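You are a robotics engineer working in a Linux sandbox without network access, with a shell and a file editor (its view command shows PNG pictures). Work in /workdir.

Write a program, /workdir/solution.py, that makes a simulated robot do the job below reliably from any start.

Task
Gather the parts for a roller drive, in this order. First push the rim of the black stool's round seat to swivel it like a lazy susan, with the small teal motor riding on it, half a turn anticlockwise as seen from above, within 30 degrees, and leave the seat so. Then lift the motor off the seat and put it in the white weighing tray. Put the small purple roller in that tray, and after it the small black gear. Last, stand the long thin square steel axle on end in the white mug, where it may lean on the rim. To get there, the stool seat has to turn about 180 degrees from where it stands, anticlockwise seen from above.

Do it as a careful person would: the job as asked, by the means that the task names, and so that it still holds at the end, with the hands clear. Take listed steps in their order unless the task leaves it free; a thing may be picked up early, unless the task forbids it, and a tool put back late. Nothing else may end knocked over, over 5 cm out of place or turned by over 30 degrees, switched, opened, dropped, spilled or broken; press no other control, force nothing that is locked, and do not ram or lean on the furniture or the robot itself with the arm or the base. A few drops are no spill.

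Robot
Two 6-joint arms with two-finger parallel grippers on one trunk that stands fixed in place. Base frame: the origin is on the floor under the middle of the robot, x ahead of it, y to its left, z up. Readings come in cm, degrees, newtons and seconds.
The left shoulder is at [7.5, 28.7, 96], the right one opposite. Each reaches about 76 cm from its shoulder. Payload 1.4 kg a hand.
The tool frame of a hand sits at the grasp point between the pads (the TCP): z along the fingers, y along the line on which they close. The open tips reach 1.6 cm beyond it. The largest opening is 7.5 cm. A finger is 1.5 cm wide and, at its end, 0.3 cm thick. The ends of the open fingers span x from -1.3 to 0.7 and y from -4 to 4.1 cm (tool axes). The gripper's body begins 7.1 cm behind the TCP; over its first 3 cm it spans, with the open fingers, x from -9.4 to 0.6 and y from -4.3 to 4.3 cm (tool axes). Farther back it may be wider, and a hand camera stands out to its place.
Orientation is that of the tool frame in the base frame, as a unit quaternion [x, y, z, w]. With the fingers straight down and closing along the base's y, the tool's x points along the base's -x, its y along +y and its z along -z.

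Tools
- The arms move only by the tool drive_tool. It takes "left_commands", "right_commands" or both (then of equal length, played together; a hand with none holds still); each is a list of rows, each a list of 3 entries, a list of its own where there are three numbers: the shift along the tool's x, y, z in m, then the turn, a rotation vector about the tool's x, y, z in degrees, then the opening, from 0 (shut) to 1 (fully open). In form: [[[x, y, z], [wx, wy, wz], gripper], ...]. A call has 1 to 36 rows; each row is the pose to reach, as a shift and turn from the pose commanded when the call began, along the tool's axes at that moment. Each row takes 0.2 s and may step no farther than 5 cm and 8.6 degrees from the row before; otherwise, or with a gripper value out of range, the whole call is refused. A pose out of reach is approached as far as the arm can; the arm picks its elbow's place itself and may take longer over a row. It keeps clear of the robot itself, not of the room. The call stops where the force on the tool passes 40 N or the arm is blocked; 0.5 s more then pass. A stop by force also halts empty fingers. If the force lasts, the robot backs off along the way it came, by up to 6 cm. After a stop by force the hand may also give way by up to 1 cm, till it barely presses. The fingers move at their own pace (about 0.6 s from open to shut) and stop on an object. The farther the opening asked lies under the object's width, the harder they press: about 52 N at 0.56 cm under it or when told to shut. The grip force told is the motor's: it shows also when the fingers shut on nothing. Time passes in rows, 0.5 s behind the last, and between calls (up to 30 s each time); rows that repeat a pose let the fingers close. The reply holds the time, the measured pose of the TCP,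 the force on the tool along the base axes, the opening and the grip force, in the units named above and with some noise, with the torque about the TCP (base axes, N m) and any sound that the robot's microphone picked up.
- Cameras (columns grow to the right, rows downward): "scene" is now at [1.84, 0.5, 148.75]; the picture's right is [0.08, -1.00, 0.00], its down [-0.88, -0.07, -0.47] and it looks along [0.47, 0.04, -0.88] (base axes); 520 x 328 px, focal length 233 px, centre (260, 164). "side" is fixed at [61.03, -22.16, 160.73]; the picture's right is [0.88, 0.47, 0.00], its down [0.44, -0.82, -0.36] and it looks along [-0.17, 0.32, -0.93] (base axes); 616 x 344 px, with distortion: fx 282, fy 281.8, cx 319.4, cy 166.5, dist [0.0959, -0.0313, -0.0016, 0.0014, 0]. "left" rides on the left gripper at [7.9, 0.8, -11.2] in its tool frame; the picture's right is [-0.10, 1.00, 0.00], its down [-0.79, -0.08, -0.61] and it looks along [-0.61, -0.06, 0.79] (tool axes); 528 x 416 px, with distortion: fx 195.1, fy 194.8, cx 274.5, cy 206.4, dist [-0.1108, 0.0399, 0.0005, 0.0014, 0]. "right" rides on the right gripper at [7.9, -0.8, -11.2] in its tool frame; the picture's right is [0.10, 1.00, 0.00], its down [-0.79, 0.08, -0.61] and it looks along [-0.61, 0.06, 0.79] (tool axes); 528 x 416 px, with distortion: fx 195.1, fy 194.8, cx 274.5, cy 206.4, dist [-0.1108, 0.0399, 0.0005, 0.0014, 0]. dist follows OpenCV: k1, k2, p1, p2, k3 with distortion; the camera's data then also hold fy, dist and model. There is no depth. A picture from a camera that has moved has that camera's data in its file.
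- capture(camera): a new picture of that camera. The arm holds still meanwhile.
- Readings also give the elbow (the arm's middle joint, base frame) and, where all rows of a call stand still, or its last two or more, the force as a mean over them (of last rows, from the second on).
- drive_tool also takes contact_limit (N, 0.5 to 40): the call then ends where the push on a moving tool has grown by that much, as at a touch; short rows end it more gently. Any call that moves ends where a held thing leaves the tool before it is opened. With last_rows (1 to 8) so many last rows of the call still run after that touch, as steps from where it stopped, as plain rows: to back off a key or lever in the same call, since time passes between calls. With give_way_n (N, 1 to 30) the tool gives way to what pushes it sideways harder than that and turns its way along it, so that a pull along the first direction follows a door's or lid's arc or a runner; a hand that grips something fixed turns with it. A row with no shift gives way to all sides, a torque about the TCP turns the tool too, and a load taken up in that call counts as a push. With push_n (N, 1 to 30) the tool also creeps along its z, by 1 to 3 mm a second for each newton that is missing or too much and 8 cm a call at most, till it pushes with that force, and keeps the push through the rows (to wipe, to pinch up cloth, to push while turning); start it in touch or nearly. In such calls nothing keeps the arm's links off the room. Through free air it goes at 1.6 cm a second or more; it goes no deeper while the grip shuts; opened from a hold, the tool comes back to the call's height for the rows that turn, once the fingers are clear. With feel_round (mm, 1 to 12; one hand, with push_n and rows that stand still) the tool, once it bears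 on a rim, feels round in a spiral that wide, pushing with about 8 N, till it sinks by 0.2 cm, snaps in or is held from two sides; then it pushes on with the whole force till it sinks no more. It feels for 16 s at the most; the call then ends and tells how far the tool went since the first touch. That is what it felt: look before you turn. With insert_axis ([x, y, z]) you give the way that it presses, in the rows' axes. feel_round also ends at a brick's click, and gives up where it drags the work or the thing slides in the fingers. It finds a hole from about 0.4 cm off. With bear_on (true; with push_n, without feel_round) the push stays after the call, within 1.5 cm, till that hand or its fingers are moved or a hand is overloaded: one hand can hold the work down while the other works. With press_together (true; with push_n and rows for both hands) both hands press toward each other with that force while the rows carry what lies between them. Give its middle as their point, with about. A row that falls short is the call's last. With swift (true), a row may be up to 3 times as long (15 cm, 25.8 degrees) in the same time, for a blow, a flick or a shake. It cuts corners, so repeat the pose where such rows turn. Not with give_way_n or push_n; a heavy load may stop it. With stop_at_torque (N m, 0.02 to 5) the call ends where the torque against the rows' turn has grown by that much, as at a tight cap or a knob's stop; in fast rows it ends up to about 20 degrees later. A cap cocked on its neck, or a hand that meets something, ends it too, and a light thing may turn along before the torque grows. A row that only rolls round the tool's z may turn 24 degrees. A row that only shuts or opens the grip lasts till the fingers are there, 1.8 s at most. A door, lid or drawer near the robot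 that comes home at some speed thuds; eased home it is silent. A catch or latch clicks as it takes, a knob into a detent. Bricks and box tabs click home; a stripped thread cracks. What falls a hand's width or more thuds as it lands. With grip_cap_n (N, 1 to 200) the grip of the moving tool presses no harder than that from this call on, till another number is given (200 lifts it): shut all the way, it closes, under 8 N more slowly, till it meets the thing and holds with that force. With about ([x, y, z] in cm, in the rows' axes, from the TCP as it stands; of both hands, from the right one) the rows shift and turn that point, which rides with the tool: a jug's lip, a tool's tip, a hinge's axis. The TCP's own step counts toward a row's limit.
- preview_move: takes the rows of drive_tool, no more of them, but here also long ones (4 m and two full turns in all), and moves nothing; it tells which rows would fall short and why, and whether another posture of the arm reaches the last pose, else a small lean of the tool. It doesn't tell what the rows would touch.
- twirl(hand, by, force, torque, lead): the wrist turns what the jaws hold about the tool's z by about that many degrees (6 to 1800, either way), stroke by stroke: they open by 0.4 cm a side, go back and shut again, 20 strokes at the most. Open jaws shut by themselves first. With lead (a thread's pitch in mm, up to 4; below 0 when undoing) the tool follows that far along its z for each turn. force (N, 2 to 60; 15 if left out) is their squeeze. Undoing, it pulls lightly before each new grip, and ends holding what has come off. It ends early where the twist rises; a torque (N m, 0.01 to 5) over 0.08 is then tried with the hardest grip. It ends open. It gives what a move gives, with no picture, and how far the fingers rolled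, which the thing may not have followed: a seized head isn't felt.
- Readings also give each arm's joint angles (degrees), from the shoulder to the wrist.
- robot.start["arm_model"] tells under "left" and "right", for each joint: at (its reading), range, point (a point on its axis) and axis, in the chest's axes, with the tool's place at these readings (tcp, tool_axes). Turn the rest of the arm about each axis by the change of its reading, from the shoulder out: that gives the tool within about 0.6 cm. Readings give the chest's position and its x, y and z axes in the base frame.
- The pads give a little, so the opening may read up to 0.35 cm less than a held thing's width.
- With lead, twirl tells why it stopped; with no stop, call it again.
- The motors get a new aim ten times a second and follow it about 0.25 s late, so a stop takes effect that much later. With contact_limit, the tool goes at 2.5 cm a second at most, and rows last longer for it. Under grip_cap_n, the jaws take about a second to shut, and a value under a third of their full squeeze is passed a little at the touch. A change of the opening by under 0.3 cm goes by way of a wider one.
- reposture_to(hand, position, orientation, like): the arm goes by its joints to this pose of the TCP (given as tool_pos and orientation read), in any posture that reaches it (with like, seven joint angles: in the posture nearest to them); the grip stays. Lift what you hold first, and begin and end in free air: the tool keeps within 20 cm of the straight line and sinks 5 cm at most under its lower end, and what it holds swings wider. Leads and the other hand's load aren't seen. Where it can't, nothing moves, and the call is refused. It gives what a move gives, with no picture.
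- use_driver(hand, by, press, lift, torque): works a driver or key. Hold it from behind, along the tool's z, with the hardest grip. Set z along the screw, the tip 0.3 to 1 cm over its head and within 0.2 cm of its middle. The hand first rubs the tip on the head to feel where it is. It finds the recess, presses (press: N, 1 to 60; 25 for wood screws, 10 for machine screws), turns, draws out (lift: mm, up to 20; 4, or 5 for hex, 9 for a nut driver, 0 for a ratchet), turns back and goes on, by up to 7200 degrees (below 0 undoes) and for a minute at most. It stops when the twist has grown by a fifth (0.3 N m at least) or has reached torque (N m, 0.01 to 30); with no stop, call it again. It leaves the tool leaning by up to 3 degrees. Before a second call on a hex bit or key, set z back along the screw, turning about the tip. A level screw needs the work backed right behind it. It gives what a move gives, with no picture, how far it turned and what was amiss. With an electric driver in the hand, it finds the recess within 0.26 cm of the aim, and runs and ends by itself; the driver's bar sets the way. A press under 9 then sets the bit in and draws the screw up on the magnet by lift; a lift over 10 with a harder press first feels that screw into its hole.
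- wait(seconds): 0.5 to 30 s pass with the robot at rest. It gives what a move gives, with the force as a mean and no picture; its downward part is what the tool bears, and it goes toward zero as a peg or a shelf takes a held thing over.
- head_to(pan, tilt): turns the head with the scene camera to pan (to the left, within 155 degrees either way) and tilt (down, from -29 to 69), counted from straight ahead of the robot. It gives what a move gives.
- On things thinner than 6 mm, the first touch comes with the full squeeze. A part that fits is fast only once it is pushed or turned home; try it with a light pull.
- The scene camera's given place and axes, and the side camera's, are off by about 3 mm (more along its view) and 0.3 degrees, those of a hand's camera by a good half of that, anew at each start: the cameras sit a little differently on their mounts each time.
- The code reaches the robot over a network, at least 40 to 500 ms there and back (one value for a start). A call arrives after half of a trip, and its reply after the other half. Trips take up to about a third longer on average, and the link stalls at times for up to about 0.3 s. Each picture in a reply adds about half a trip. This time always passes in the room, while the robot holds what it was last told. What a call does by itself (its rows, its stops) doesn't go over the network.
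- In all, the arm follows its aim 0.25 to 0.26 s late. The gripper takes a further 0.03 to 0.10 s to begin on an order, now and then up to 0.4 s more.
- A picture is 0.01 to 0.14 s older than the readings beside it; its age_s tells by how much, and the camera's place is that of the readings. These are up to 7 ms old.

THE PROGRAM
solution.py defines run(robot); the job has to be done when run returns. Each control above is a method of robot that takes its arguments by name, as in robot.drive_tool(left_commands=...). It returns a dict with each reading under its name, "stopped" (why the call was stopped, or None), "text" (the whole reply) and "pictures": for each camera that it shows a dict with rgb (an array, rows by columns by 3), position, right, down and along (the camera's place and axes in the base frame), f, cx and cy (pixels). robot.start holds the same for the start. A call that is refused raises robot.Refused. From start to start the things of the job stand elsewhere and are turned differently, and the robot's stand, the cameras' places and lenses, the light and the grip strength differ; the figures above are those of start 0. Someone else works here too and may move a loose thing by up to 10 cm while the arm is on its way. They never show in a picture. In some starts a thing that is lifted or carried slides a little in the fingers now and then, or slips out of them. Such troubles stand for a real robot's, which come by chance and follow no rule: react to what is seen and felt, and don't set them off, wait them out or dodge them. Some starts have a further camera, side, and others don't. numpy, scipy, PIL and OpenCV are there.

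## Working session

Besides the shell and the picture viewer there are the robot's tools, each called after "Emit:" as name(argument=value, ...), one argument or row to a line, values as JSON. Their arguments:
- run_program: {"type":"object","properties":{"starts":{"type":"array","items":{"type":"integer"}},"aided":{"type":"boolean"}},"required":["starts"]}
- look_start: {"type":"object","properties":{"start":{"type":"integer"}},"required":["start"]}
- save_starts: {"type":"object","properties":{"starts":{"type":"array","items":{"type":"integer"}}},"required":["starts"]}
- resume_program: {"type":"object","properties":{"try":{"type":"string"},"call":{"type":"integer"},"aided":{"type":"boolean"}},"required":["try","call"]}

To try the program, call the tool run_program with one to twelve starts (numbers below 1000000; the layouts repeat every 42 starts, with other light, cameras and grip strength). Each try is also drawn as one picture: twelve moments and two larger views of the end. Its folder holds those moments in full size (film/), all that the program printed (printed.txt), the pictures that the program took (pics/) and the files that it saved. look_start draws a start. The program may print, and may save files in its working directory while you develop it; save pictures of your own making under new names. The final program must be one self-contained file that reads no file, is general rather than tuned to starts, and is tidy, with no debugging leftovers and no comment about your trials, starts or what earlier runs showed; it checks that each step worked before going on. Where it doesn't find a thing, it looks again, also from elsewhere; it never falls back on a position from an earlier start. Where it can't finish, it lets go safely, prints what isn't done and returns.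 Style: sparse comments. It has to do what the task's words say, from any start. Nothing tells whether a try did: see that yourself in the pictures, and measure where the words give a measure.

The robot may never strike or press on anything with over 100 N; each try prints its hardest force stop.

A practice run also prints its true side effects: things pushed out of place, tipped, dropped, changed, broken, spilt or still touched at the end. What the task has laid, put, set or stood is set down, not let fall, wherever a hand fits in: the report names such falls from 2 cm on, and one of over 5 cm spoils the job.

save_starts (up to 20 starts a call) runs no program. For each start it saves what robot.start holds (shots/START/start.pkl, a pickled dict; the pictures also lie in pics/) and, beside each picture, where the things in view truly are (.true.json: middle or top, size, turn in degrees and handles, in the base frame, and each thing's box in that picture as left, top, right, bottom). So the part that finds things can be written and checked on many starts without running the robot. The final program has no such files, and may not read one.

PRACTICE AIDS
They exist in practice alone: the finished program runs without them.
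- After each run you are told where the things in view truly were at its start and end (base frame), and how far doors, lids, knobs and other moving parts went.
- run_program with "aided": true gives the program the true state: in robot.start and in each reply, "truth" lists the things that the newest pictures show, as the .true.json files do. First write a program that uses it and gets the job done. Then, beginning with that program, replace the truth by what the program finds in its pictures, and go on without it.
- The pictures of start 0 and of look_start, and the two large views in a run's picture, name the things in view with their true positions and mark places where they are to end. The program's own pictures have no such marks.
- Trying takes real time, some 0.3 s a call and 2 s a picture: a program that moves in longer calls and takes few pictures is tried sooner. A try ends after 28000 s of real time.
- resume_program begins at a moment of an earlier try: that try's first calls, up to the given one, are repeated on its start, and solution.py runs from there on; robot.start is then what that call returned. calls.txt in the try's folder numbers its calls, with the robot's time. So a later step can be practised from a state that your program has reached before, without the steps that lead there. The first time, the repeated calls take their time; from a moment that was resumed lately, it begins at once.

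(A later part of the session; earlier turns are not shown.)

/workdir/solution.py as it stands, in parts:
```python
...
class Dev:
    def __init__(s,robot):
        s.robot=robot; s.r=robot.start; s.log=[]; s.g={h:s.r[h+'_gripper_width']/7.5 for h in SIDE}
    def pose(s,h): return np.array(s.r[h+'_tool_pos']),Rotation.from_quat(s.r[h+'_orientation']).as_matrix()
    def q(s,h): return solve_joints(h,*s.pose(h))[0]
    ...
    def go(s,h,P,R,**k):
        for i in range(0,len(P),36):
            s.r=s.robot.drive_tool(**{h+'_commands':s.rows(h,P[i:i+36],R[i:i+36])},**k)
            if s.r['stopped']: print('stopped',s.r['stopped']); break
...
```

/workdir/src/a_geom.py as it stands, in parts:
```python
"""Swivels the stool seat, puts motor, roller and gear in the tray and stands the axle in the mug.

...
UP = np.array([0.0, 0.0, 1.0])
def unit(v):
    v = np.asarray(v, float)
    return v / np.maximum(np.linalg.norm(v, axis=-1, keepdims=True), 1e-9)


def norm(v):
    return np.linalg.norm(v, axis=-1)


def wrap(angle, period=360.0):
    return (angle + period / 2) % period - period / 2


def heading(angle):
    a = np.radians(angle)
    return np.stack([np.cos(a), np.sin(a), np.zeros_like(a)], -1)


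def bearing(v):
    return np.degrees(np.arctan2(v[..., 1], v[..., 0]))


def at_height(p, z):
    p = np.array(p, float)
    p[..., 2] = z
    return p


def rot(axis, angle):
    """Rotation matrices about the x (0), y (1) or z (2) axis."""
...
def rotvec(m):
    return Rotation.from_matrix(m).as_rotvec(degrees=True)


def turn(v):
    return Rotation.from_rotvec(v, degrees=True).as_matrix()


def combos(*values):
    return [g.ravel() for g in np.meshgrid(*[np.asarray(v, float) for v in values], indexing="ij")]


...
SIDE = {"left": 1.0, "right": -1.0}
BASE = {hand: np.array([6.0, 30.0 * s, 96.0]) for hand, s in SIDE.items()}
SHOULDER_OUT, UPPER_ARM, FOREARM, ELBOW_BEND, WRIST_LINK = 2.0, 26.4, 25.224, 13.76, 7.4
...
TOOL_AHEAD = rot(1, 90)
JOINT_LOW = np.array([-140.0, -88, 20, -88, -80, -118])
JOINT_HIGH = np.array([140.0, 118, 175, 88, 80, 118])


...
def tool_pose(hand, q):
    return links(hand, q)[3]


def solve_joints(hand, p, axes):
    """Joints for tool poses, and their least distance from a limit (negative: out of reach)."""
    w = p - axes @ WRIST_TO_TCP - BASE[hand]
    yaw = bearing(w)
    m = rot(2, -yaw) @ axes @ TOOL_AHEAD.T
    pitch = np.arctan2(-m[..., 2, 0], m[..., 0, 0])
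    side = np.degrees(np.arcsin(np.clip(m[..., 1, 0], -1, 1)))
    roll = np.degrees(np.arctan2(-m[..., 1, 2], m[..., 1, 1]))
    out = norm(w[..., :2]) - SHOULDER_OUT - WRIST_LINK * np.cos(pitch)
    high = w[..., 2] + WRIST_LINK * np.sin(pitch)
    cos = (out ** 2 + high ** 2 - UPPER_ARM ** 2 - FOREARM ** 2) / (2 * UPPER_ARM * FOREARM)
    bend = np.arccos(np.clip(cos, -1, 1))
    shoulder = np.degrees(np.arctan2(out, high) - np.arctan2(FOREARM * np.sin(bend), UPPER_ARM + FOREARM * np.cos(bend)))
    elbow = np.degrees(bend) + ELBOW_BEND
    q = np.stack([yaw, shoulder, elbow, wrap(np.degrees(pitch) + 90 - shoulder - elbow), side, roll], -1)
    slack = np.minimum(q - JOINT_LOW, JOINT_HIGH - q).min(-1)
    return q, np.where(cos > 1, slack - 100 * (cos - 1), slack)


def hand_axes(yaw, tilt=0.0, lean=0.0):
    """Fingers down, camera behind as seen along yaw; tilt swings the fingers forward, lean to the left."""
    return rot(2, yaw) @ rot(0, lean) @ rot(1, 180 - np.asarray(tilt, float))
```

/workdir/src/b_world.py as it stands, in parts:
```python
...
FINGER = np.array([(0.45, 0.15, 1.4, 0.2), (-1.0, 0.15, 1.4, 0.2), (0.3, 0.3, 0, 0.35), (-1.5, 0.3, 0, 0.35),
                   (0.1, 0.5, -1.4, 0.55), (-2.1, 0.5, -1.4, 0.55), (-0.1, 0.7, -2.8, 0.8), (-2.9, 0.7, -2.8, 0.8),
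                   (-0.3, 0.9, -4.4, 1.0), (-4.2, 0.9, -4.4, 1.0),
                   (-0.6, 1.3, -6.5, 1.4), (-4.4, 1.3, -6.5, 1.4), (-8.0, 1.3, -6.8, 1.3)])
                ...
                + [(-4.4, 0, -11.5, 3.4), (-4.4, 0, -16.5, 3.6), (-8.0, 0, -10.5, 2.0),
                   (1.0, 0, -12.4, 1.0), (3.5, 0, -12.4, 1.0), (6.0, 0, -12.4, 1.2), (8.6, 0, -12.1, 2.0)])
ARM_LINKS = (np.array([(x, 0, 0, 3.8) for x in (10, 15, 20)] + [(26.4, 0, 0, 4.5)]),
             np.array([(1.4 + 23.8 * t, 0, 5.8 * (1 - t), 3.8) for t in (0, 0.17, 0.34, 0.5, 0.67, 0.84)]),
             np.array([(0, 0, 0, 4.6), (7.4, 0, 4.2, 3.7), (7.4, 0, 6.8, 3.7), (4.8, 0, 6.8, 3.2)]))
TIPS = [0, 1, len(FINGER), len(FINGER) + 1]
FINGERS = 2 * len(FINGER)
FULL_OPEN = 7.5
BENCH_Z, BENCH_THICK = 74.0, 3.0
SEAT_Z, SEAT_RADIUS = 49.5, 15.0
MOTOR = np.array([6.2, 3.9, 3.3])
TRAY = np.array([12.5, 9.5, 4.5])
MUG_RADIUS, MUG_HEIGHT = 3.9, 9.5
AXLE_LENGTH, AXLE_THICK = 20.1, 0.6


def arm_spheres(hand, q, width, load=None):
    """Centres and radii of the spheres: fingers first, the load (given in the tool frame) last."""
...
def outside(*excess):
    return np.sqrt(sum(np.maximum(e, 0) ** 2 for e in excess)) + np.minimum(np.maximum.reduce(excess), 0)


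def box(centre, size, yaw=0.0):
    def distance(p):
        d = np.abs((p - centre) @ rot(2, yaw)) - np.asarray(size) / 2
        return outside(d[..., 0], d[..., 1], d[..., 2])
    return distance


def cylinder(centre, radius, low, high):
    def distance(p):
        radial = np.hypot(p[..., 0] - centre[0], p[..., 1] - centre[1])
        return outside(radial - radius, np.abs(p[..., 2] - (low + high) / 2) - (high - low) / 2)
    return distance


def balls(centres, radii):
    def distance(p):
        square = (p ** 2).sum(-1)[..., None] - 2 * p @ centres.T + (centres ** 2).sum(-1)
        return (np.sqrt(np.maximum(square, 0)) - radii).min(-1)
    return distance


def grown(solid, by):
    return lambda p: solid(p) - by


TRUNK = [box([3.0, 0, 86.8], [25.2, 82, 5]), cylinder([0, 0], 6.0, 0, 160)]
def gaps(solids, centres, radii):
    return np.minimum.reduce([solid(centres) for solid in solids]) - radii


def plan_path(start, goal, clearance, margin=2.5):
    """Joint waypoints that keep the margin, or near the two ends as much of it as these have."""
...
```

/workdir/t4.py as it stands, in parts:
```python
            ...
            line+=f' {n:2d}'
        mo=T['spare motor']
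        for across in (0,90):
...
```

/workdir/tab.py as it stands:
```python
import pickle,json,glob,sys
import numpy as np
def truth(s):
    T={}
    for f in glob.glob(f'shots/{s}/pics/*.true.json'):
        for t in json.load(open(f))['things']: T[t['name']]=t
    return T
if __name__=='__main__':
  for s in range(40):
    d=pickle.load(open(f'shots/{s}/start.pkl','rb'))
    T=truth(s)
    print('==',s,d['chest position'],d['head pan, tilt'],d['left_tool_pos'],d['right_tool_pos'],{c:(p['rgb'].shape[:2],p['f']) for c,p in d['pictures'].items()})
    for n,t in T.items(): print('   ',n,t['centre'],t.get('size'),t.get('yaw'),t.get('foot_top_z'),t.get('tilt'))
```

```bash
cd /workdir; python3 - <<'E'
import re
s=open('src/a_geom.py').read()
s=s.replace("JOINT_LOW = np.array([-140.0, -88, 20, -88, -80, -118])","JOINT_LOW = np.array([-140.0, -88, 19.76, -88, -80, -118])\nSTRETCHED = np.cos(np.radians(JOINT_LOW[2] - ELBOW_BEND))")
s=s.replace("JOINT_HIGH = np.array([140.0, 118, 175, 88, 80, 118])\n","").replace("STRETCHED =","JOINT_HIGH = np.array([140.0, 118, 175, 88, 80, 118])\nSTRETCHED =")
s=s.replace("np.arccos(np.clip(cos, -1, 1))","np.arccos(np.clip(cos, -1, STRETCHED))").replace("np.where(cos > 1, slack - 100 * (cos - 1), slack)","slack - 100 * hinge(cos - STRETCHED)")
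s=s.replace("def wrap(","def hinge(x):\n    return np.maximum(x, 0)\n\n\ndef wrap(")
s+='''def wrist_axes(hand, p, pitch, swing, roll):
    """Tool axes near p with the wrist link pitched down, and the wrist swung and rolled."""
    return rot(2, bearing(p - BASE[hand])) @ rot(1, pitch) @ rot(2, swing) @ rot(0, roll) @ TOOL_AHEAD


'''
open('src/a_geom.py','w').write(s)
s=open('src/b_world.py').read()
s=s.replace("(1.0, 0, -12.4, 1.0), (3.5, 0, -12.4, 1.0), (6.0, 0, -12.4, 1.2), (8.6, 0, -12.1, 2.0)])","(1.0, 0, -12.4, 1.0), (3.5, 0, -12.4, 1.0), (6.0, 0, -12.4, 1.2),\n                   (8.5, 0.8, -12.0, 1.35), (8.5, -0.8, -12.0, 1.35)])")
s=s.replace("TIPS = [0, 1, len(FINGER), len(FINGER) + 1]\n","")
s=s.replace("TRAY = np.array([12.5, 9.5, 4.5])\n","TRAY, TRAY_WALL, TRAY_FLOOR = np.array([12.5, 9.5, 4.5]), 0.35, 0.4\n")
s=s.replace("AXLE_LENGTH, AXLE_THICK = 20.1, 0.6\n",'''AXLE_LENGTH = 20.1
BOTTLE_RADIUS, BOTTLE_HEIGHT = 3.3, 21.6
CLUTTER_HEIGHT = 5.0
GRIP_WIDTH = {"motor": 3.9, "roller": 2.5, "gear": 3.95, "axle": 0.6}
HEIGHT = {"motor": 3.3, "roller": 2.0, "gear": 1.3, "axle": 0.6, "tray": 4.5, "mug": 9.5, "bottle": 21.6}
BODY = {"motor": np.c_[np.transpose(combos([-2.7, -1.35, 0, 1.35, 2.7], [-1.55, 0, 1.55], [-1.25, 1.25])), [0.4] * 30],
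        "roller": np.c_[0.3 * heading(np.arange(0.0, 360, 90)), [1.0] * 4],
        "gear": np.c_[1.4 * heading(np.arange(0.0, 360, 36)), [0.65] * 10],
        "axle": np.c_[np.outer(np.linspace(-9.7, 9.7, 15), [1, 0, 0]), [0.35] * 15]}
''').replace("BOTTLE_RADIUS, BOTTLE_HEIGHT = 3.3, 21.6\n","").replace("MUG_RADIUS, MUG_HEIGHT = 3.9, 9.5","MUG_RADIUS, MUG_FLOOR, BOTTLE_RADIUS = 3.9, 0.7, 3.3")
s=s.replace('''def grown(solid, by):
    return lambda p: solid(p) - by
''','''class Thing:
    """A thing's middle and turn."""

    def __init__(self, name, pos, yaw=0.0):
        self.name, self.pos, self.yaw = name, np.array(pos, float), float(yaw)

    def place(self, local):
        return self.pos + np.asarray(local) @ rot(2, self.yaw).T

    def local(self, p):
        return (p - self.pos) @ rot(2, self.yaw)

    def distance(self, p):
        half = HEIGHT[self.name] / 2
        if self.name == "motor":
            return box(self.pos, MOTOR, self.yaw)(p)
        if self.name == "axle":
            return box(self.pos, [AXLE_LENGTH, 2 * half, 2 * half], self.yaw)(p)
        if self.name == "tray":
            x, y, z = np.moveaxis(np.abs(self.local(p)) - TRAY / 2, -1, 0)
            return outside(np.abs(outside(x, y) + TRAY_WALL / 2) - TRAY_WALL / 2, z)
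        radius = {"mug": MUG_RADIUS, "bottle": BOTTLE_RADIUS}.get(self.name) or GRIP_WIDTH[self.name] / 2
        d = cylinder(self.pos, radius, self.pos[2] - half, self.pos[2] + half)(p)
        if self.name == "mug":
            d = np.minimum(d, box(self.place([5.7, 0, 0.5]), [4, 2, 7], self.yaw)(p))
        return d
''')
s+='''def search(cost, low, high, count=700, rounds=8):
    """Arguments between low and high with the least cost, and that cost."""
    rng = np.random.default_rng(0)
    low, high = np.array(low, float), np.array(high, float)
    x = rng.uniform(low, high, (6 * count, len(low)))
    for k in range(rounds):
        costs = cost(*x.T)
        elite = x[np.argsort(costs)[:count // 20]]
        spread = (high - low) * 0.1 * 0.05 ** (k / (rounds - 1))
        x = elite[rng.integers(len(elite), size=count)] + rng.normal(size=(count, len(low))) * spread
        x = np.vstack([elite, np.clip(x, low, high)])
    return elite[0], float(costs.min())


'''
open('src/b_world.py','w').write(s)
E
cat > src/d_arm.py <<'E'
class Setback(Exception):
    """A step did not work."""


class Arm:
    """One arm: keeps track of its commanded pose and of what it holds."""

    def __init__(self, robot, hand, readings):
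        self.robot, self.hand, self.readings = robot, hand, readings
        self.aim = self.pos, self.axes
        self.droop = np.zeros(3)
        self.grip = self.width
        self.held = self.held_at = self.held_axes = None

    @property
    def pos(self):
        return np.array(self.readings[self.hand + "_tool_pos"], float)

    @property
    def axes(self):
        return Rotation.from_quat(self.readings[self.hand + "_orientation"]).as_matrix()

    @property
    def width(self):
        return float(self.readings[self.hand + "_gripper_width"])

    @property
    def joints(self):
        yaw, shoulder, _, elbow, pitch, swing, roll = self.readings[self.hand + "_joint angles"]
        s = SIDE[self.hand]
        return np.clip([-s * yaw, shoulder, elbow, pitch, s * (swing - 90), -s * roll], JOINT_LOW + 1, JOINT_HIGH - 1)

    @property
    def load(self):
        if self.held is None:
            return None
        body = BODY[self.held]
        return np.c_[self.held_at + body[:, :3] @ self.held_axes.T, body[:, 3]]

    def spheres(self, q=None):
        return arm_spheres(self.hand, self.joints if q is None else q, max(self.width, self.grip), self.load)

    def holds(self, name):
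        return -0.9 < self.width - GRIP_WIDTH[name] < 0.6 and self.width > 0.2

    def drive(self, points, axes):
        """Runs through the poses, one a row."""
        for first in range(0, len(points), 24):
            p, r = points[first:first + 24], axes[first:first + 24]
            p0, r0 = self.aim
            opening = float(np.clip(self.grip / FULL_OPEN, 0, 1))
            rows = [[shift.tolist(), spin.tolist(), opening] for shift, spin in zip((p - p0) @ r0 / 100, rotvec(r0.T @ r))]
            reply = self.robot.drive_tool(**{self.hand + "_commands": rows})
            self.readings.update(reply)
            self.aim = p[-1], r[-1]
            if reply["stopped"]:
                self.aim = self.pos, self.axes
            if self.held and not self.holds(self.held):
                lost, self.held = self.held, None
                raise Setback(f"the {lost} slipped out of the {self.hand} hand")
            if reply["stopped"]:
                raise Setback(reply["stopped"])

    def follow(self, path, pace=1.0):
        """Follows joint waypoints, easing in and out."""
        q = np.vstack([np.linspace(a, b, 40) for a, b in zip(path, path[1:])])
        p, r = tool_pose(self.hand, q)
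        fade = np.linspace(1, 0, len(q))[:, None]
        effort = np.r_[0, np.cumsum(np.maximum(norm(np.diff(p, axis=0)) / 3.2, np.abs(np.diff(q, axis=0)).max(1) / 6))]
        fade = 1 - effort[:, None] / effort[-1] if effort[-1] > 0.01 else fade
        self.droop = np.zeros(3)
        self.run_through(p + fade * (self.aim[0] - p[0]), r @ turn(fade * rotvec(r[0].T @ self.aim[1])), 3.2 * pace, effort)

    def run_through(self, p, r, step, effort=0.0):
        rows = np.maximum(norm(np.diff(p, axis=0)) / step, norm(rotvec(r[:-1].transpose(0, 2, 1) @ r[1:])) / 6)
        done = np.r_[0, np.cumsum(np.maximum(rows, np.diff(effort + np.zeros(len(p)))) + 1e-9)]
        count = int(done[-1]) + 3
        speed = np.minimum(np.minimum(np.arange(count), np.arange(count)[::-1]) + 1, 3)
        at = np.interp(np.cumsum(speed) / speed.sum() * done[-1], done, np.arange(len(p)))
        i = np.minimum(at.astype(int), len(p) - 2)
        part = (at - i)[:, None]
        self.drive(p[i] + part * (p[i + 1] - p[i]), r[i] @ turn(part * rotvec(r[i].transpose(0, 2, 1) @ r[i + 1])))

    def line(self, p, axes=None, step=1.5):
        """Goes straight to a pose, allowing for the droop found last."""
        p0, r0 = self.aim
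        t = np.linspace(0, 1, 30)[:, None]
        q, _ = solve_joints(self.hand, p + self.droop, r0 if axes is None else axes)
        p1, r1 = tool_pose(self.hand, np.clip(q, JOINT_LOW, JOINT_HIGH))
        self.run_through(p0 + t * (p1 - p0), r0 @ turn(t * rotvec(r0.T @ r1)), step)

    def settle(self, p, axes=None, within=0.2, step=1.5):
        """Goes straight to a pose and corrects till the readings agree with it."""
        self.line(p, axes, step)
        for _ in range(3):
            miss = p - self.pos
            if norm(miss) < within:
                break
            self.droop = np.clip(self.droop + miss, -1.5, 1.5)
            self.line(p, axes, step)

    def set_grip(self, width):
        self.grip = width
        self.drive(np.array([self.aim[0]] * 3), np.array([self.aim[1]] * 3))

    def release(self, width):
        self.held = None
        self.set_grip(width)


E
cat > src/e_job.py <<'E'
PAD = np.array([-0.2, 0.0, 1.0])
PARTS = ("motor", "roller", "gear")
STUB = 4.5
UNFIT = 30.0


def other(hand):
    return "right" if hand == "left" else "left"


def joint_cost(slack):
    return 0.02 * hinge(8 - hinge(slack)) ** 2 + np.where(slack < 1, 100 + 5 * hinge(-slack), 0)


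def gap_cost(gap, wanted):
    return 4 * hinge(1 - gap / wanted) ** 2 + 40 * hinge(-gap)


def rod_axes(angle):
    """Axes, in the tool frame, of an axle whose free end points that far from the tool's x towards its z."""
    return rot(1, -np.asarray(angle, float))


class Job:
    def __init__(self, robot):
        self.robot = robot
        self.readings = dict(robot.start)
        self.arms = {hand: Arm(robot, hand, self.readings) for hand in SIDE}
        self.things = {}
        self.seat = self.edge = self.bench_yaw = self.clutter = None
        self.turned = 0.0

    # The room and ways through it

    def bench(self):
        middle = heading(self.bench_yaw) * (self.edge + 50) + UP * (BENCH_Z - BENCH_THICK / 2)
        return box(middle, [100, 400, BENCH_THICK], self.bench_yaw)

    def furniture(self):
        if self.seat is None:
            return TRUNK
        return TRUNK + [self.bench(), cylinder(self.seat, SEAT_RADIUS, SEAT_Z - 6, SEAT_Z)]

    def loose(self, *but):
        solids = [thing.distance for name, thing in self.things.items() if name not in but]
        return solids + ([self.clutter] if self.clutter else [])

    def room(self, hand, *but):
        return self.furniture() + self.loose(*but) + [balls(*self.arms[other(hand)].spheres())]

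    def pose_cost(self, hand, p, axes, width, load=None, but=(), wanted=2.0, near=0.8):
        """Cost of poses in which fingers and load may touch the furniture and come near loose things."""
        q, slack = solve_joints(hand, p, axes)
        cost = joint_cost(slack)
        ok = slack >= 1
        centres, radii = arm_spheres(hand, q[ok], width, load)
        arm = slice(FINGERS, len(radii) - (0 if load is None else len(load)))
        loose = gaps(self.loose(*but), centres, radii)
        body = np.minimum(loose[:, arm], gaps(self.furniture(), centres[:, arm], radii[arm]))
        cost[ok] += np.minimum(gap_cost(body.min(1), wanted) + gap_cost(loose.min(1), near), 90)
        return cost

    def travel(self, hand, q):
        arm, solids = self.arms[hand], self.room(hand)

        def clearance(joints):
            return gaps(solids, *arm.spheres(joints)).min(-1)

        path = plan_path(arm.joints, q, clearance, 4.0) or plan_path(arm.joints, q, clearance, 1.5)
        if path is None:
            raise Setback(f"no free way for the {hand} arm")
        arm.follow(path, 0.8 if arm.held else 1.0)

    def go(self, hand, p, axes):
        self.travel(hand, np.clip(solve_joints(hand, p, axes)[0], JOINT_LOW, JOINT_HIGH))

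    def park(self, hand):
        q = np.array([45.0 * SIDE[hand], -10, 95, 80, 0, 0])
        if np.abs(self.arms[hand].joints - q).max() > 5:
            self.travel(hand, q)

    def hides(self, hand, q, target, radius):
        """Whether the arm at these joints is between the head and a ball round the target."""
        centres, radii = self.arms[hand].spheres(q)
        way = target - HEAD
        along = np.clip((centres - HEAD) @ way / (way @ way), 0, 1)
        return (norm(centres - HEAD - along[..., None] * way) < radii + along * radius).any(-1)

    # The seat

    def rim_pose(self, angle, radius, twist):
        p = at_height(self.seat, SEAT_Z - 1.5) + heading(angle) * radius
        return p, rot(2, angle + 180) @ rot(1, -32) @ hand_axes(twist)

    def plan_stroke(self, sweep):
        """Hand, twist of the hand and the rim angles from and to which a fingertip can push."""
        angles = np.arange(40.0, 320, 2.5)[::int(np.sign(sweep))]
        options = []
        for hand in SIDE:
            for twist in (0, -15, 15, -30, 30):
                room = np.full(len(angles), 9.0)
                for radius in (SEAT_RADIUS + 0.5, SEAT_RADIUS + 5):
                    q, slack = solve_joints(hand, *self.rim_pose(angles, radius, twist))
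                    gap = gaps(TRUNK + [self.bench()] + self.loose("motor"), *arm_spheres(hand, q, 0)).min(1)
                    room = np.minimum(room, np.minimum(gap, slack * 0.6))
                q, _ = solve_joints(hand, *self.rim_pose(angles, SEAT_RADIUS + 1.5, twist))
                clear = gaps([self.things["motor"].distance], *arm_spheres(hand, q, 0)).min(1) > 2
                for i in np.flatnonzero(clear):
                    for j in range(i + 2, min(i + int(round(abs(sweep) / 2.5)) + 1, len(angles))):
                        least = room[i:j + 1].min()
                        if least > 2.2:
                            options.append((j - i + 2 * min(least, 4.5) - abs(twist) / 10, hand, twist, angles[i], angles[j]))
        if not options:
            raise Setback("the seat's rim is out of reach")
        return max(options)[1:]

    def stroke(self, sweep, press):
        """Presses the shut fingertips on the rim and carries it round. Gives the angle swept."""
        hand, twist, first, last = self.plan_stroke(sweep)
        arm = self.arms[hand]
        self.park(other(hand))
        arm.grip = 0
        self.go(hand, *self.rim_pose(first, SEAT_RADIUS + 5, twist))
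        arm.settle(*self.rim_pose(first, SEAT_RADIUS + 4, twist), within=0.5)
        for radius in SEAT_RADIUS + np.array([1.0, 0.2, -0.6]):
            arm.line(*self.rim_pose(first, radius, twist), step=0.6)
            touch = norm((arm.pos - self.seat)[:2])
            if touch > radius + 0.7:
                break
        arm.line(*self.rim_pose(first, touch - press, twist), step=0.6)
        try:
            arm.run_through(*self.with_droop(arm, self.rim_pose(np.linspace(first, last, 60), touch - press, twist)), 0.9)
        finally:
            arm.line(*self.rim_pose(bearing(arm.pos - self.seat), SEAT_RADIUS + 5, twist), step=1.0)
        return last - first

    @staticmethod
    def with_droop(arm, pose):
        return pose[0] + arm.droop, pose[1]

    def turn_seat(self):
        press = 1.2
        for _ in range(12):
            missing = 180 - self.turned
            if abs(missing) < 9:
                return
            before = self.things["motor"]
            swept = self.stroke(missing / np.ceil(abs(missing) / 62) + 4 * np.sign(missing), press)
            after = self.find("motor")
            moved = swept / 2 + wrap(after.yaw - before.yaw - swept / 2, 180)
            print(f"stroke {swept:.0f} turned {moved:.0f}")
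            self.turned += moved
            if moved / swept < 0.4:
                press = min(press + 0.5, 2.7)
        raise Setback("the seat does not follow the finger")

    # Picking up

    def grasp_plan(self, hand, thing, rod_cost=None):
        """Cost, TCP and tool axes of the best grasp."""
        name = thing.name
        opening = self.opening(name)

        def pose(yaw, tilt, lean, along):
            if name in ("motor", "axle"):
                yaw = thing.yaw + np.where(yaw > 0, 180, 0)
            else:
                yaw = yaw + bearing(thing.pos - BASE[hand])
            axes = hand_axes(yaw, tilt, lean)
            if name == "axle":
                along = along + np.sign(along) * (AXLE_LENGTH / 2 - 6.5)
            p = thing.pos + np.multiply.outer(along, heading(thing.yaw)) - axes @ PAD
            if name == "motor":
                return p, axes
            tips = np.minimum(axes[..., 2, :] @ [0.6, 0, 1.6], axes[..., 2, :] @ [-1.2, 0, 1.6])
            return at_height(p, thing.pos[2] - HEIGHT[name] / 2 - tips), axes

        def cost(yaw, tilt, lean, along):
            p, axes = pose(yaw, tilt, lean, along)
            total = self.pose_cost(hand, p, axes, opening, but=(name,), wanted=3.0, near=1.0)
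            total += self.pose_cost(hand, p - 4.5 * axes[..., 2], axes, opening, but=(name,), wanted=3.0, near=1.5)
            total += joint_cost(solve_joints(hand, p + 0.8 * unit(p - BASE[hand]) + 1.0 * UP, axes)[1]) / 10
            total += (lean / (12 if name == "motor" else 5)) ** 2 + (hinge(-tilt) / 12) ** 2
            if name == "axle":
                free = -np.sign(along)[:, None] * heading(thing.yaw)
                angle = np.degrees(np.arctan2((free * axes[..., 2]).sum(1), (free * axes[..., 0]).sum(1)))
                return total + (tilt / 25) ** 2 + 0.3 * np.abs(np.abs(along) - 1.5) + np.minimum(rod_cost(angle), 12)
            return total + ((tilt - 30) / 20) ** 2 + (along / 0.6) ** 2

        reach = {"motor": 1.2, "axle": 2.5}.get(name, 0.0)
        best, least = search(cost, [-180, -30, -35, -reach], [180, 55, 35, reach], count=400)
        return (least, *pose(*best))

    @staticmethod
    def opening(name):
        return {"motor": 7.0, "roller": 5.0, "gear": 6.4, "axle": 2.8}[name]

    def pick(self, hand, name, rod_cost=None):
        arm = self.arms[hand]
        arm.grip = self.opening(name)
        seen = False
        for _ in range(6):
            cost, p, axes = self.grasp_plan(hand, self.things[name], rod_cost)
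            if cost > UNFIT:
                raise Setback(f"the {hand} hand cannot get at the {name}")
            hover = p - 4.5 * axes[:, 2]
            if seen and norm(hover - arm.pos) < 1.5 and norm(rotvec(arm.axes.T @ axes)) < 12:
                break
            self.go(hand, hover, axes)
            seen = self.look_close(hand, name)
        else:
            raise Setback(f"the {name} is not where it was seen")
        thing = self.things[name]
        arm.settle(p - 2.5 * axes[:, 2] + 0.4 * UP, axes)
        if name == "motor":
            arm.settle(p, axes, within=0.3, step=0.8)
        else:
            arm.settle(p + 0.9 * UP, axes, step=0.8)
            self.lower(arm, p)
        arm.set_grip(0)
        self.note(hand, "gripped " + name)
        if not arm.holds(name):
            arm.set_grip(self.opening(name))
            arm.line(hover, axes)
            raise Setback(f"the fingers missed the {name}")
        arm.held = name
        arm.held_at = (thing.pos - arm.pos) @ arm.axes * [1, 0, 1]
        ahead = unit(arm.axes.T @ heading(thing.yaw if name in ("motor", "axle") else bearing(axes[:, 1]) + 90) * [1, 0, 1])
        if name == "axle":
            ahead *= np.sign(ahead @ arm.held_at)
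        arm.held_axes = rod_axes(np.degrees(np.arctan2(ahead[2], ahead[0])))
        del self.things[name]
        arm.line(p + 1.5 * UP - 0.7 * axes[:, 2], axes, step=0.6)
        arm.line(hover + UP, axes)
        self.note(hand, "lifted " + name)

    def lower(self, arm, p, beyond=2.2):
        """Sinks towards p and past it till something bears the hand. Gives the height above p reached."""
        depth = p[2] - arm.pos[2]
        while depth < beyond:
            depth += 1.0
            z = arm.pos[2]
            arm.line(p - depth * UP, step=0.5)
            if z - arm.pos[2] < 0.45 and arm.pos[2] - (p[2] - depth) > 0.9:
                break
        arm.line(at_height(p, arm.pos[2] - 0.3), step=0.5)
        return arm.pos[2] - p[2]

    # Setting down

    def fall_guess(self, hand, local):
        """How far a small part would have to fall at these spots of the tray."""
        tray = self.things["tray"]
        way = tray.local(BASE[hand])[:2] - local[..., :2]
        pitch = np.radians(np.clip(30 + 3 * (73 - norm(way)), 10, 70))
        run = ((TRAY[:2] / 2 - local[..., :2] * np.sign(way)) / np.maximum(np.abs(unit(way)), 1e-6)).min(-1)
        return hinge(np.maximum(3.4 + 0.9 / np.cos(pitch) - run * np.tan(pitch), 2 - 0.26 * (np.degrees(pitch) - 30)))

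    def tray_plan(self, hand):
        """Cost, fall, TCP and tool axes of the best way to leave the held part in the tray."""
        arm, tray = self.arms[hand], self.things["tray"]
        name, load = arm.held, arm.load
        later = [part for part in PARTS[PARTS.index(name) + 1:]]
        inside = [self.things[part] for part in PARTS if self.in_tray(part)]

        def pose(u, v, fall, pitch, swing, roll):
            spot = tray.place(np.stack([u, v, fall + TRAY_FLOOR - TRAY[2] / 2], -1))
            axes = wrist_axes(hand, spot, pitch, swing, roll)
            under = (axes[..., 2, :] @ (load[:, :3] - arm.held_at).T - load[:, 3]).min(-1)
            return spot - np.multiply.outer(under, UP) - axes @ arm.held_at, axes

        def cost(u, v, fall, pitch, swing, roll, *spots):
            p, axes = pose(u, v, fall, pitch, swing, roll)
            total = self.pose_cost(hand, p, axes, arm.width + 0.5, load, wanted=1.0, near=0.5)
            total += joint_cost(solve_joints(hand, at_height(p, np.maximum(p[:, 2], tray.pos[2] + 5)), axes)[1]) / 20
            body = p[:, None] + load[:, :3] @ axes.transpose(0, 2, 1)
            spare = (TRAY[:2] / 2 - TRAY_WALL - np.abs(tray.local(body)[..., :2])).min(-1)
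            for thing in inside:
                spare = np.minimum(spare, thing.distance(at_height(body, thing.pos[2])) + 0.2)
            total += gap_cost((spare - load[:, 3]).min(1), 0.6)
            drop = body[..., 2].mean(1) - (tray.pos[2] - TRAY[2] / 2 + TRAY_FLOOR + HEIGHT[name] / 2)
            tipped = np.degrees(np.arccos(np.clip(np.abs(axes[:, 2] @ arm.held_axes[:, 2]), 0, 1)))
            total += fall + 0.5 * drop + 1.5 * hinge(drop - 1.3) ** 2 + (tipped / 25) ** 2 + (hinge(tipped - 30) / 8) ** 2
            taken = [(tray.local(body), load[:, 3])]
            for part, su, sv in zip(later, spots[::2], spots[1::2]):
                spot = np.stack([su, sv, 0 * su], -1)
                spare = (TRAY[:2] / 2 - TRAY_WALL - np.abs(spot[:, :2])).min(1)
                for centres, radii in taken:
                    spare = np.minimum(spare, (norm((centres - spot[:, None])[..., :2]) - radii).min(1))
                for thing in inside:
                    spare = np.minimum(spare, thing.distance(at_height(tray.place(spot), thing.pos[2])))
                guess = self.fall_guess(hand, spot)
                total += 3 * hinge(GRIP_WIDTH[part] / 2 + 1.0 - spare) ** 2 + guess + hinge(guess - 1.3) ** 2
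                taken.append((spot[:, None], GRIP_WIDTH[part] / 2))
            return total

        high = np.array([5, 3.5, 4.2, 90, 40, 110] + [5, 3.5] * len(later))
        low = -high
        low[2:4] = 0, 10
        best, least = search(cost, low, high, count=1200, rounds=12)
        return (least, best[2], *pose(*best[:6]))

    def in_tray(self, name):
        thing = self.things.get(name)
        return thing is not None and bool((np.abs(self.things["tray"].local(thing.pos)) < TRAY / 2 + [0, 0, 2]).all())

    def put_in_tray(self, hand):
        arm = self.arms[hand]
        name = arm.held
        seen = False
        for _ in range(6):
            cost, fall, p, axes = self.tray_plan(hand)
            print(f"tray plan {name} cost {cost:.1f} fall {fall:.1f} q {solve_joints(hand, p, axes)[0].round()}")
            hover = p + (TRAY[2] + 2.5 - fall) * UP
            if seen and norm(hover - arm.pos) < 2.5 and norm(rotvec(arm.axes.T @ axes)) < 15:
                break
            self.go(hand, hover, axes)
            seen = self.look_close(hand, "tray")
        arm.settle(p + (TRAY[2] + 0.3 - fall) * UP, axes)
        arm.settle(p + 1.2 * UP, axes, step=0.7, within=0.3)
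        high = self.lower(arm, p, beyond=1.5 if fall < 0.8 else -0.3)
        print("lowered to", high, arm.pos - p)
        self.let_go(hand, p, axes)
        arm.line(p + 1.5 * UP - 1.0 * axes[:, 2], axes, step=0.8)
        arm.line(hover - 2.0 * axes[:, 2], axes)
        self.note(hand, "released " + name)

    def let_go(self, hand, p, axes):
        arm = self.arms[hand]
        name = arm.held
        self.note(hand, "down " + name)
        self.things[name] = Thing(name, arm.pos + arm.axes @ arm.held_at, bearing(arm.axes @ arm.held_axes[:, 0]))
        arm.release(GRIP_WIDTH[name] + 0.7)

    def put_on_bench(self, hand):
        """Leaves the held part on a free spot of the bench, for the other hand."""
        arm, taker = self.arms[hand], other(hand)
        name, load = arm.held, arm.load
        level = arm.held_axes.T if (arm.held_axes.T)[2, 2] < 0 else rot(0, 180) @ arm.held_axes.T
        across = rot(2, self.bench_yaw)

        def pose(depth, side, yaw):
            spot = np.stack([self.edge + depth, side, 0 * side + BENCH_Z + HEIGHT[name] / 2], -1) @ across.T
            axes = rot(2, yaw) @ level
            return spot, spot - axes @ arm.held_at, axes

        def cost(depth, side, yaw):
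            spot, p, axes = pose(depth, side, yaw)
            total = self.pose_cost(hand, p, axes, self.opening(name), load, wanted=3.0, near=2.0)
            total += joint_cost(solve_joints(hand, p + 3 * UP, axes)[1]) / 10
            toward = bearing(spot - BASE[taker])
            if name == "motor":
                toward = toward + wrap(yaw - toward, 180)
            total += np.minimum.reduce([self.pose_cost(taker, spot + heading(toward), hand_axes(toward, tilt), self.opening(name), wanted=3.0, near=2.0)
                                        + tilt / 20 for tilt in (20, 30, 40)])
            return total + hinge(6 - depth) ** 2 / 2

        best, least = search(cost, [3.5, -45, -180], [20, 45, 180])
        print("relay", best, least)
        if least > UNFIT:
            raise Setback(f"no free spot to pass the {name} on")
        _, p, axes = pose(*best)
        self.go(hand, p + 3 * UP - axes[:, 2], axes)
        arm.settle(p + 1.2 * UP, axes, within=0.4)
        self.lower(arm, p)
        self.let_go(hand, p, axes)
        arm.grip = self.opening(name)
        arm.line(p - 5 * axes[:, 2] + UP, axes, step=1.0)

    def gather(self, name):
        """Brings a part into the tray, through the other hand where the one at the tray cannot get at it."""
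        tray = self.things["tray"]
        reach = {hand: norm((tray.pos - BASE[hand])[:2]) for hand in SIDE}
        put = {hand: hinge(reach[hand] - 64) ** 2 / 6 + 100 * (reach[hand] > max(76, min(reach.values()))) for hand in SIDE}
        grasp = {hand: self.grasp_plan(hand, self.things[name])[0] for hand in SIDE}
        _, picker, putter = min((grasp[a] + 200 * (grasp[a] > UNFIT) + put[b] + 10 * (a != b), a, b) for a in SIDE for b in SIDE)
        print(name, grasp, put, picker, putter)
        self.park(other(picker))
        self.pick(picker, name)
        if picker != putter:
            self.put_on_bench(picker)
            self.park(picker)
            self.find(name)
            self.pick(putter, name)
        self.put_in_tray(putter)
        self.park(putter)
        self.find(name)

    # The axle

    def standing_pose(self, held_at, held_axes, yaw, lean_x, lean_y):
        """TCP and tool axes that put the axle's free end on the mug's floor."""
        axes = rot(0, lean_x) @ rot(1, lean_y) @ rot(2, yaw) @ rot(1, 90) @ np.swapaxes(held_axes, -1, -2)
        down = (axes @ held_axes)[..., 0]
        foot = self.things["mug"].pos + (MUG_FLOOR - HEIGHT["mug"] / 2) * UP + 4 * down * [1, 1, 0]
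        return foot - AXLE_LENGTH / 2 * down - (axes @ held_at[..., None])[..., 0], axes, down

    def standing_cost(self, hand, held_at, held_axes, yaw, lean_x, lean_y):
        p, axes, down = self.standing_pose(held_at, held_axes, yaw, lean_x, lean_y)
        total = self.pose_cost(hand, p, axes, 2.5, but=("axle",), wanted=2.5, near=1.5)
        total += joint_cost(solve_joints(hand, p - 11.5 * down, axes)[1])
        total += joint_cost(solve_joints(hand, p - 11.5 * down + 2 * unit(p - BASE[hand]), axes)[1]) / 20
        return total + (lean_x ** 2 + lean_y ** 2) / 50

    def rod_costs(self, hand):
        """The cost of standing the axle in the mug, as a function of its angle in that hand."""
        angles = np.arange(-20.0, 201, 10)
        angle, yaw, lean_x, lean_y = combos(angles, np.arange(0, 360, 10), [-8, 0, 8], [-8, 0, 8])
        held_axes = rod_axes(angle)
        held_at = held_axes[..., 0] * (AXLE_LENGTH / 2 - STUB)
        costs = self.standing_cost(hand, held_at, held_axes, yaw, lean_x, lean_y).reshape(len(angles), -1).min(1)
        print(hand, "rod costs", costs.round())
        return lambda a: np.interp(wrap(a - 90) + 90, angles, costs, left=200, right=200)

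    def standing_plan(self, hand):
        arm = self.arms[hand]
        best, least = search(lambda *x: self.standing_cost(hand, arm.held_at, arm.held_axes, *x), [-180, -15, -15], [180, 15, 15])
        return (least, *self.standing_pose(arm.held_at, arm.held_axes, *best))

    def handover_plan(self, hand, rod_cost):
        """Poses of the giving and the taking hand, and the axle's angle in the latter."""
        giver, taker = self.arms[hand], other(hand)
        meet = giver.held_at + giver.held_axes[:, 0] * (AXLE_LENGTH / 2 - STUB)
        solids = self.furniture() + self.loose()
        floor = rod_cost(np.arange(-20.0, 200, 5)).min()

        def poses(x, y, z, yaw, slope, spin, quarter, angle):
            point = np.stack([x, y, z], -1)
            rod = rot(2, yaw) @ rot(1, slope) @ rot(0, spin)
            gives = rod @ giver.held_axes.T
            takes = rod @ rot(0, 90 * np.round(quarter)) @ rot(2, 180) @ np.swapaxes(rod_axes(angle), -1, -2)
            return point - gives @ meet, gives, point, takes

        def cost(*x):
            p, gives, point, takes = poses(*x)
            q_give, slack = solve_joints(hand, p, gives)
            total = joint_cost(slack - 3) + joint_cost(solve_joints(hand, p - 5 * gives[..., 2], gives)[1])
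            q_take, slack = solve_joints(taker, point, takes)
            total += joint_cost(slack - 6) + joint_cost(solve_joints(taker, point - 6 * takes[..., 2], takes)[1])
            total += joint_cost(solve_joints(taker, point + 2 * unit(point - BASE[taker]), takes)[1])
            ok = total < 100
            a, ra = arm_spheres(hand, q_give[ok], 2.0)
            b, rb = arm_spheres(taker, q_take[ok], 4.0)
            square = (a ** 2).sum(-1)[:, :, None] + (b ** 2).sum(-1)[:, None] - 2 * a @ b.transpose(0, 2, 1)
            between = (np.sqrt(hinge(square)) - ra[:, None] - rb).min((1, 2))
            around = np.minimum(gaps(solids, a, ra).min(1), gaps(solids, b, rb).min(1))
            total[ok] += np.minimum(2 * gap_cost(between, 6.0) + 2 * gap_cost(around, 7.0), 90)
            middle = p + gives @ giver.held_at
            total += 0.15 * hinge(self.edge + 6 - middle @ heading(self.bench_yaw)) + 0.08 * (middle[:, 2] - BENCH_Z)
            return total + (np.minimum(rod_cost(x[-1]) - floor, 60) if floor < UNFIT else 0) + ((x[-1] - 15) / 20) ** 2

        best, least = search(cost, [25, -30, 78, -180, -70, -180, -0.49, -10], [62, 30, 115, 180, 70, 180, 3.49, 40],
                             count=2500, rounds=14)
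        print("handover", best.round(), least)
        if least > UNFIT:
            raise Setback("no room to pass the axle from hand to hand")
        return (*poses(*best), best[-1])

    def hand_over(self, hand, rod_cost):
        giver, taker = self.arms[hand], self.arms[other(hand)]
        p, gives, point, takes, angle = self.handover_plan(hand, rod_cost)
        self.go(hand, p, gives)
        giver.settle(p, gives, within=0.3)
        taker.grip = 4.0
        self.go(taker.hand, point - 6 * takes[:, 2], takes)
        taker.settle(point - 4 * takes[:, 2], takes, within=0.3)
        point = self.look_at_offer(taker.hand, point)
        taker.settle(point, takes, within=0.3, step=0.8)
        self.note(taker.hand, "around axle")
        taker.set_grip(0)
        self.note(taker.hand, "both hold")
        if not taker.holds("axle"):
            raise Setback("the fingers missed the axle")
        giver.release(2.5)
        taker.held, taker.held_axes = "axle", rod_axes(angle)
        taker.held_at = taker.held_axes[:, 0] * (AXLE_LENGTH / 2 - STUB)
        giver.line(p - 5 * gives[:, 2], gives, step=1.0)
        self.note(taker.hand, "taken")
        self.park(hand)

    def stand_axle(self):
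        rod_cost = {hand: self.rod_costs(hand) for hand in SIDE}
        hand = min(SIDE, key=lambda h: self.grasp_plan(h, self.things["axle"], rod_cost[h])[0])
        self.park(other(hand))
        self.pick(hand, "axle", rod_cost[hand])
        for _ in range(2):
            if self.standing_plan(hand)[0] < 12:
                break
            self.hand_over(hand, rod_cost[other(hand)])
            hand = other(hand)
        arm = self.arms[hand]
        cost, p, axes, down = self.standing_plan(hand)
        print("standing", cost, solve_joints(hand, p, axes)[0].round(), down)
        self.go(hand, p - 12 * down, axes)
        arm.settle(p - 11.5 * down, axes, within=0.3)
        p = p + self.look_at_foot(hand)
        arm.settle(p - 11 * down, axes, within=0.3)
        arm.settle(p - 2.5 * down, axes, step=0.8, within=0.6)
        print("lowered", self.lower(arm, p, beyond=3))
        self.note(hand, "standing")
        arm.release(2.5)
        arm.line(arm.pos - 6 * unit(axes[:, 2] * [1, 1, 0]) + 2 * UP, axes, step=0.6)
        self.note(hand, "left standing")
        self.things["axle"] = Thing("bottle", self.things["mug"].pos + 5 * UP)
        self.park(hand)
        self.find("axle")

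    def work(self):
        for hand in SIDE:
            self.park(hand)
        self.survey()
        self.turn_seat()
        for name in PARTS:
            self.gather(name)
        self.stand_axle()


E
cat > src/x_aided.py <<'E'
import pickle,time,traceback
HEAD=np.array([2.6,0,149.5])
NAMES={'motor':'spare motor','roller':'roller','gear':'small spur gear','axle':'square axle','tray':'weighing tray','mug':'mug','bottle':'water bottle'}
class Spy:
    def __init__(s,robot): s.r=robot; s.start=robot.start; s.Refused=robot.Refused; s.T={}; s.log=[]; s.last={}; s.tag=''; s.take(robot.start); s.n=0
    def take(s,r):
        for t in r.get('truth') or []: s.T[t['name']]=t
        s.last.update({k:v for k,v in r.items() if k not in('pictures','truth','text','arm_model')})
    def __getattr__(s,n):
        def f(**k):
            r=getattr(s.r,n)(**k); s.take(r); s.n+=1
            if r.get('stopped'): print('  STOP',s.n,r['stopped'])
            if n=='capture': s.log.append(dict(n=s.n,tag=s.tag,cam=k['camera'],pic=r['pictures'][k['camera']],T=dict(s.T),fresh=[t['name'] for t in r.get('truth') or []],r=dict(s.last)))
            return r
        return f
class Aided(Job):
    def true(s,n):
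        t=s.robot.T[NAMES[n]]; p=np.array(t['centre']); yaw=t['yaw']+90*(n=='motor')
        return Thing(n,p-1.9*heading(yaw)*(n=='mug'),yaw)
    def cap(s,c,tag): s.robot.tag=tag; s.robot.capture(camera=c)
    def survey(s):
        s.seat=np.array(s.robot.T['stool seat']['centre'])
        s.robot.head_to(pan=float(bearing(s.seat)),tilt=52); s.cap('scene','survey')
        s.bench_yaw=s.robot.T['square axle']['yaw']; s.edge=s.seat@heading(s.bench_yaw)+4.5
        A=rot(2,s.bench_yaw); c=at_height(s.seat,0)
        for n in NAMES: s.things[n]=s.true(n) if n!='bottle' else Thing(n,c+A@[12,35,84.8])
        a,b=box(c+A@[31.7,-12.8,76.5],[19,11.9,5],s.bench_yaw+10),box(c+A@[24,30,76.5],[7,10,5],s.bench_yaw+20)
        s.clutter=lambda p:np.minimum(a(p),b(p))
    def find(s,n):
        for h in SIDE:
            if s.hides(h,s.arms[h].joints,s.true(n).pos,7): s.park(h)
        s.cap('scene','find '+n)
        for m in ('tray','mug')+PARTS+(n,): s.things[m]=s.true(m)
        print('found',n,s.robot.T[NAMES[n]]['centre'],s.robot.T[NAMES[n]]['tilt'],'t',s.readings['time_s'],'call',s.robot.n)
        return s.things[n]
    def look_close(s,h,n):
        s.cap(h,'close '+n)
        if n=='tray': s.cap('scene','close '+n)
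        s.things[n]=s.true(n); return True
    def note(s,h,tag):
        s.cap(h,tag); a=s.arms[h]; n=tag.split()[-1]; n=n if n in NAMES else 'axle'
        if n=='axle': s.cap('scene',tag)
        t=s.robot.T[NAMES[n]]
        print(' ',tag,'w',a.width,'obj',t['centre'],'tilt',t['tilt'],'in tool',(t['centre']-a.pos)@a.axes,'call',s.robot.n)
    def look_at_offer(s,h,point):
        s.cap(h,'offer'); s.cap(other(h),'offering'); return point
    def look_at_foot(s,h):
        s.note(h,'over mug'); a=s.arms[h]
        c=np.array(s.robot.T['square axle']['centre']); foot=c+unit(c-a.pos)*10
        d=(s.true('mug').pos-foot)*[1,1,0]; print('foot off',d); return d*0.5
def run(robot):
    np.set_printoptions(precision=2,suppress=True,linewidth=200)
    import contextlib
    spy=Spy(robot); t=time.process_time()
    with open('out.txt','w') as f, contextlib.redirect_stdout(f):
        try: Aided(spy).work()
        except Exception: traceback.print_exc(file=f)
        print('cpu',time.process_time()-t)
    pickle.dump(spy.log,open('log.pkl','wb'))
E
cat src/a_geom.py src/b_world.py src/d_arm.py src/e_job.py src/x_aided.py > solution.py
cat > fake.py <<'E'
# kinematic stand-in, to catch code errors and planning failures before a real try
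import sys,pickle,importlib,time
from solution import *
from tab import truth
class Fake:
    class Refused(Exception): pass
    def __init__(s,k):
        s.start=pickle.load(open(f'shots/{k}/start.pkl','rb')); s.T=truth(k); s.start['truth']=list(s.T.values())
        s.pose={h:(np.array(s.start[h+'_tool_pos']),Rotation.from_quat(s.start[h+'_orientation']).as_matrix()) for h in SIDE}
        s.w={h:7.5 for h in SIDE}; s.held={h:None for h in SIDE}; s.t=0
    def reply(s):
        r={'stopped':None,'truth':[dict(t) for t in s.T.values()],'time_s':round(s.t),'pictures':{c:None for c in('scene','left','right')}}
        for h,(p,R) in s.pose.items():
            q,m=solve_joints(h,p,R);k=SIDE[h]
            r.update({h+'_tool_pos':p,h+'_orientation':Rotation.from_matrix(R).as_quat(),h+'_gripper_width':s.w[h],h+'_joint angles':[-k*q[0],q[1],0,q[2],q[3],90+k*q[4],-k*q[5]]})
        return r
    def head_to(s,**k): return s.reply()
    capture=wait=head_to
    def drive_tool(s,**k):
        h='left' if 'left_commands' in k else 'right'; p0,R0=s.pose[h]
        for a,b,g in k[h+'_commands']:
            p,R=p0+R0@a*100,R0@turn(b); pp,RR=s.pose[h]; s.t+=.2
            assert norm(p-pp)<=5 and norm(rotvec(RR.T@R))<=8.6,(norm(p-pp),norm(rotvec(RR.T@R)))
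            q,m=solve_joints(h,p,R)
            if m<-3: print('  !! out of reach',q,m)
            c=np.array(s.T['stool seat']['centre'])
            if p[2]<49 and norm((p-c)[:2])<16.7:
                d=wrap(bearing(p-c)-bearing(pp-c)); t=s.T['spare motor']; t['centre']=c+rot(2,d)@(t['centre']-c); t['yaw']+=d
            s.pose[h]=p,R
        s.t+=.7
        if g>0: s.held[h]=None; s.w[h]=g*7.5
        elif not s.held[h]:
            s.w[h]=0
            for n in GRIP_WIDTH:
                t=s.T[NAMES[n]]
                if norm(t['centre']-p)<(8 if n=='axle' else 2.8): s.held[h]=(t,(t['centre']-p)@R,R.T@heading(t['yaw'])); s.w[h]=GRIP_WIDTH[n]; break
        if s.held[h]: t,o,d=s.held[h]; t['centre']=(p+R@o).round(1); t['yaw']=bearing(R@d)
        return s.reply()
np.set_printoptions(precision=2,suppress=True,linewidth=200)
for k in sys.argv[1:]:
    t=time.time(); print('=====',k)
    try: Aided(Spy(Fake(int(k)))).work()
    except Setback as e: print('SETBACK',e)
    print('cpu',time.time()-t)
E
OMP_NUM_THREADS=1 python3 fake.py 0
```

```text
===== 0
found motor [50.3  -5.63 51.1 ] 0 t 30 call 14
stroke 58 turned 58
found motor [52.6   1.45 51.1 ] 0 t 50 call 23
stroke 58 turned 58
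found motor [50.15  5.78 51.1 ] 0 t 68 call 32
stroke 38 turned 38
found motor [46.24  7.64 51.1 ] 0 t 86 call 41
stroke 32 turned 33
motor {'left': 1.2511983259273916, 'right': 4.983692072074294} {'left': np.float64(2.7577790534843736), 'right': np.float64(16.874883270556115)} left left
  gripped motor w 3.9 obj [46.2  7.6 51.1] tilt 0 in tool [-0.24 -0.05  1.03] call 50
  lifted motor w 3.9 obj [44.  10.1 55.2] tilt 0 in tool [-0.23 -0.03  0.98] call 53
tray plan motor cost 2.7 fall 0.2 q [-22.  74.  42.  21.  13.  -8.]
tray plan motor cost 2.7 fall 0.2 q [-22.  74.  42.  21.  13.  -8.]
lowered to -2.1000000000000227 [ 0.  -0.  -2.1]
  down motor w 3.9 obj [68.1  8.2 74.4] tilt 0 in tool [-0.25  0.01  0.99] call 64
  released motor w 4.6 obj [68.1  8.2 74.4] tilt 0 in tool [ 5.91 -0.66  9.32] call 68
found motor [68.1  8.2 74.4] 0 t 141 call 71
roller {'left': 0.012958065498395859, 'right': 1.1921194800384966e-05} {'left': np.float64(2.7577790534843736), 'right': np.float64(16.874883270556115)} left left
  gripped roller w 0.0 obj [55.3, -7.9, 75.0] tilt 0 in tool [-2.04  0.   -1.93] call 83
SETBACK the fingers missed the roller
cpu 6.030638694763184
```

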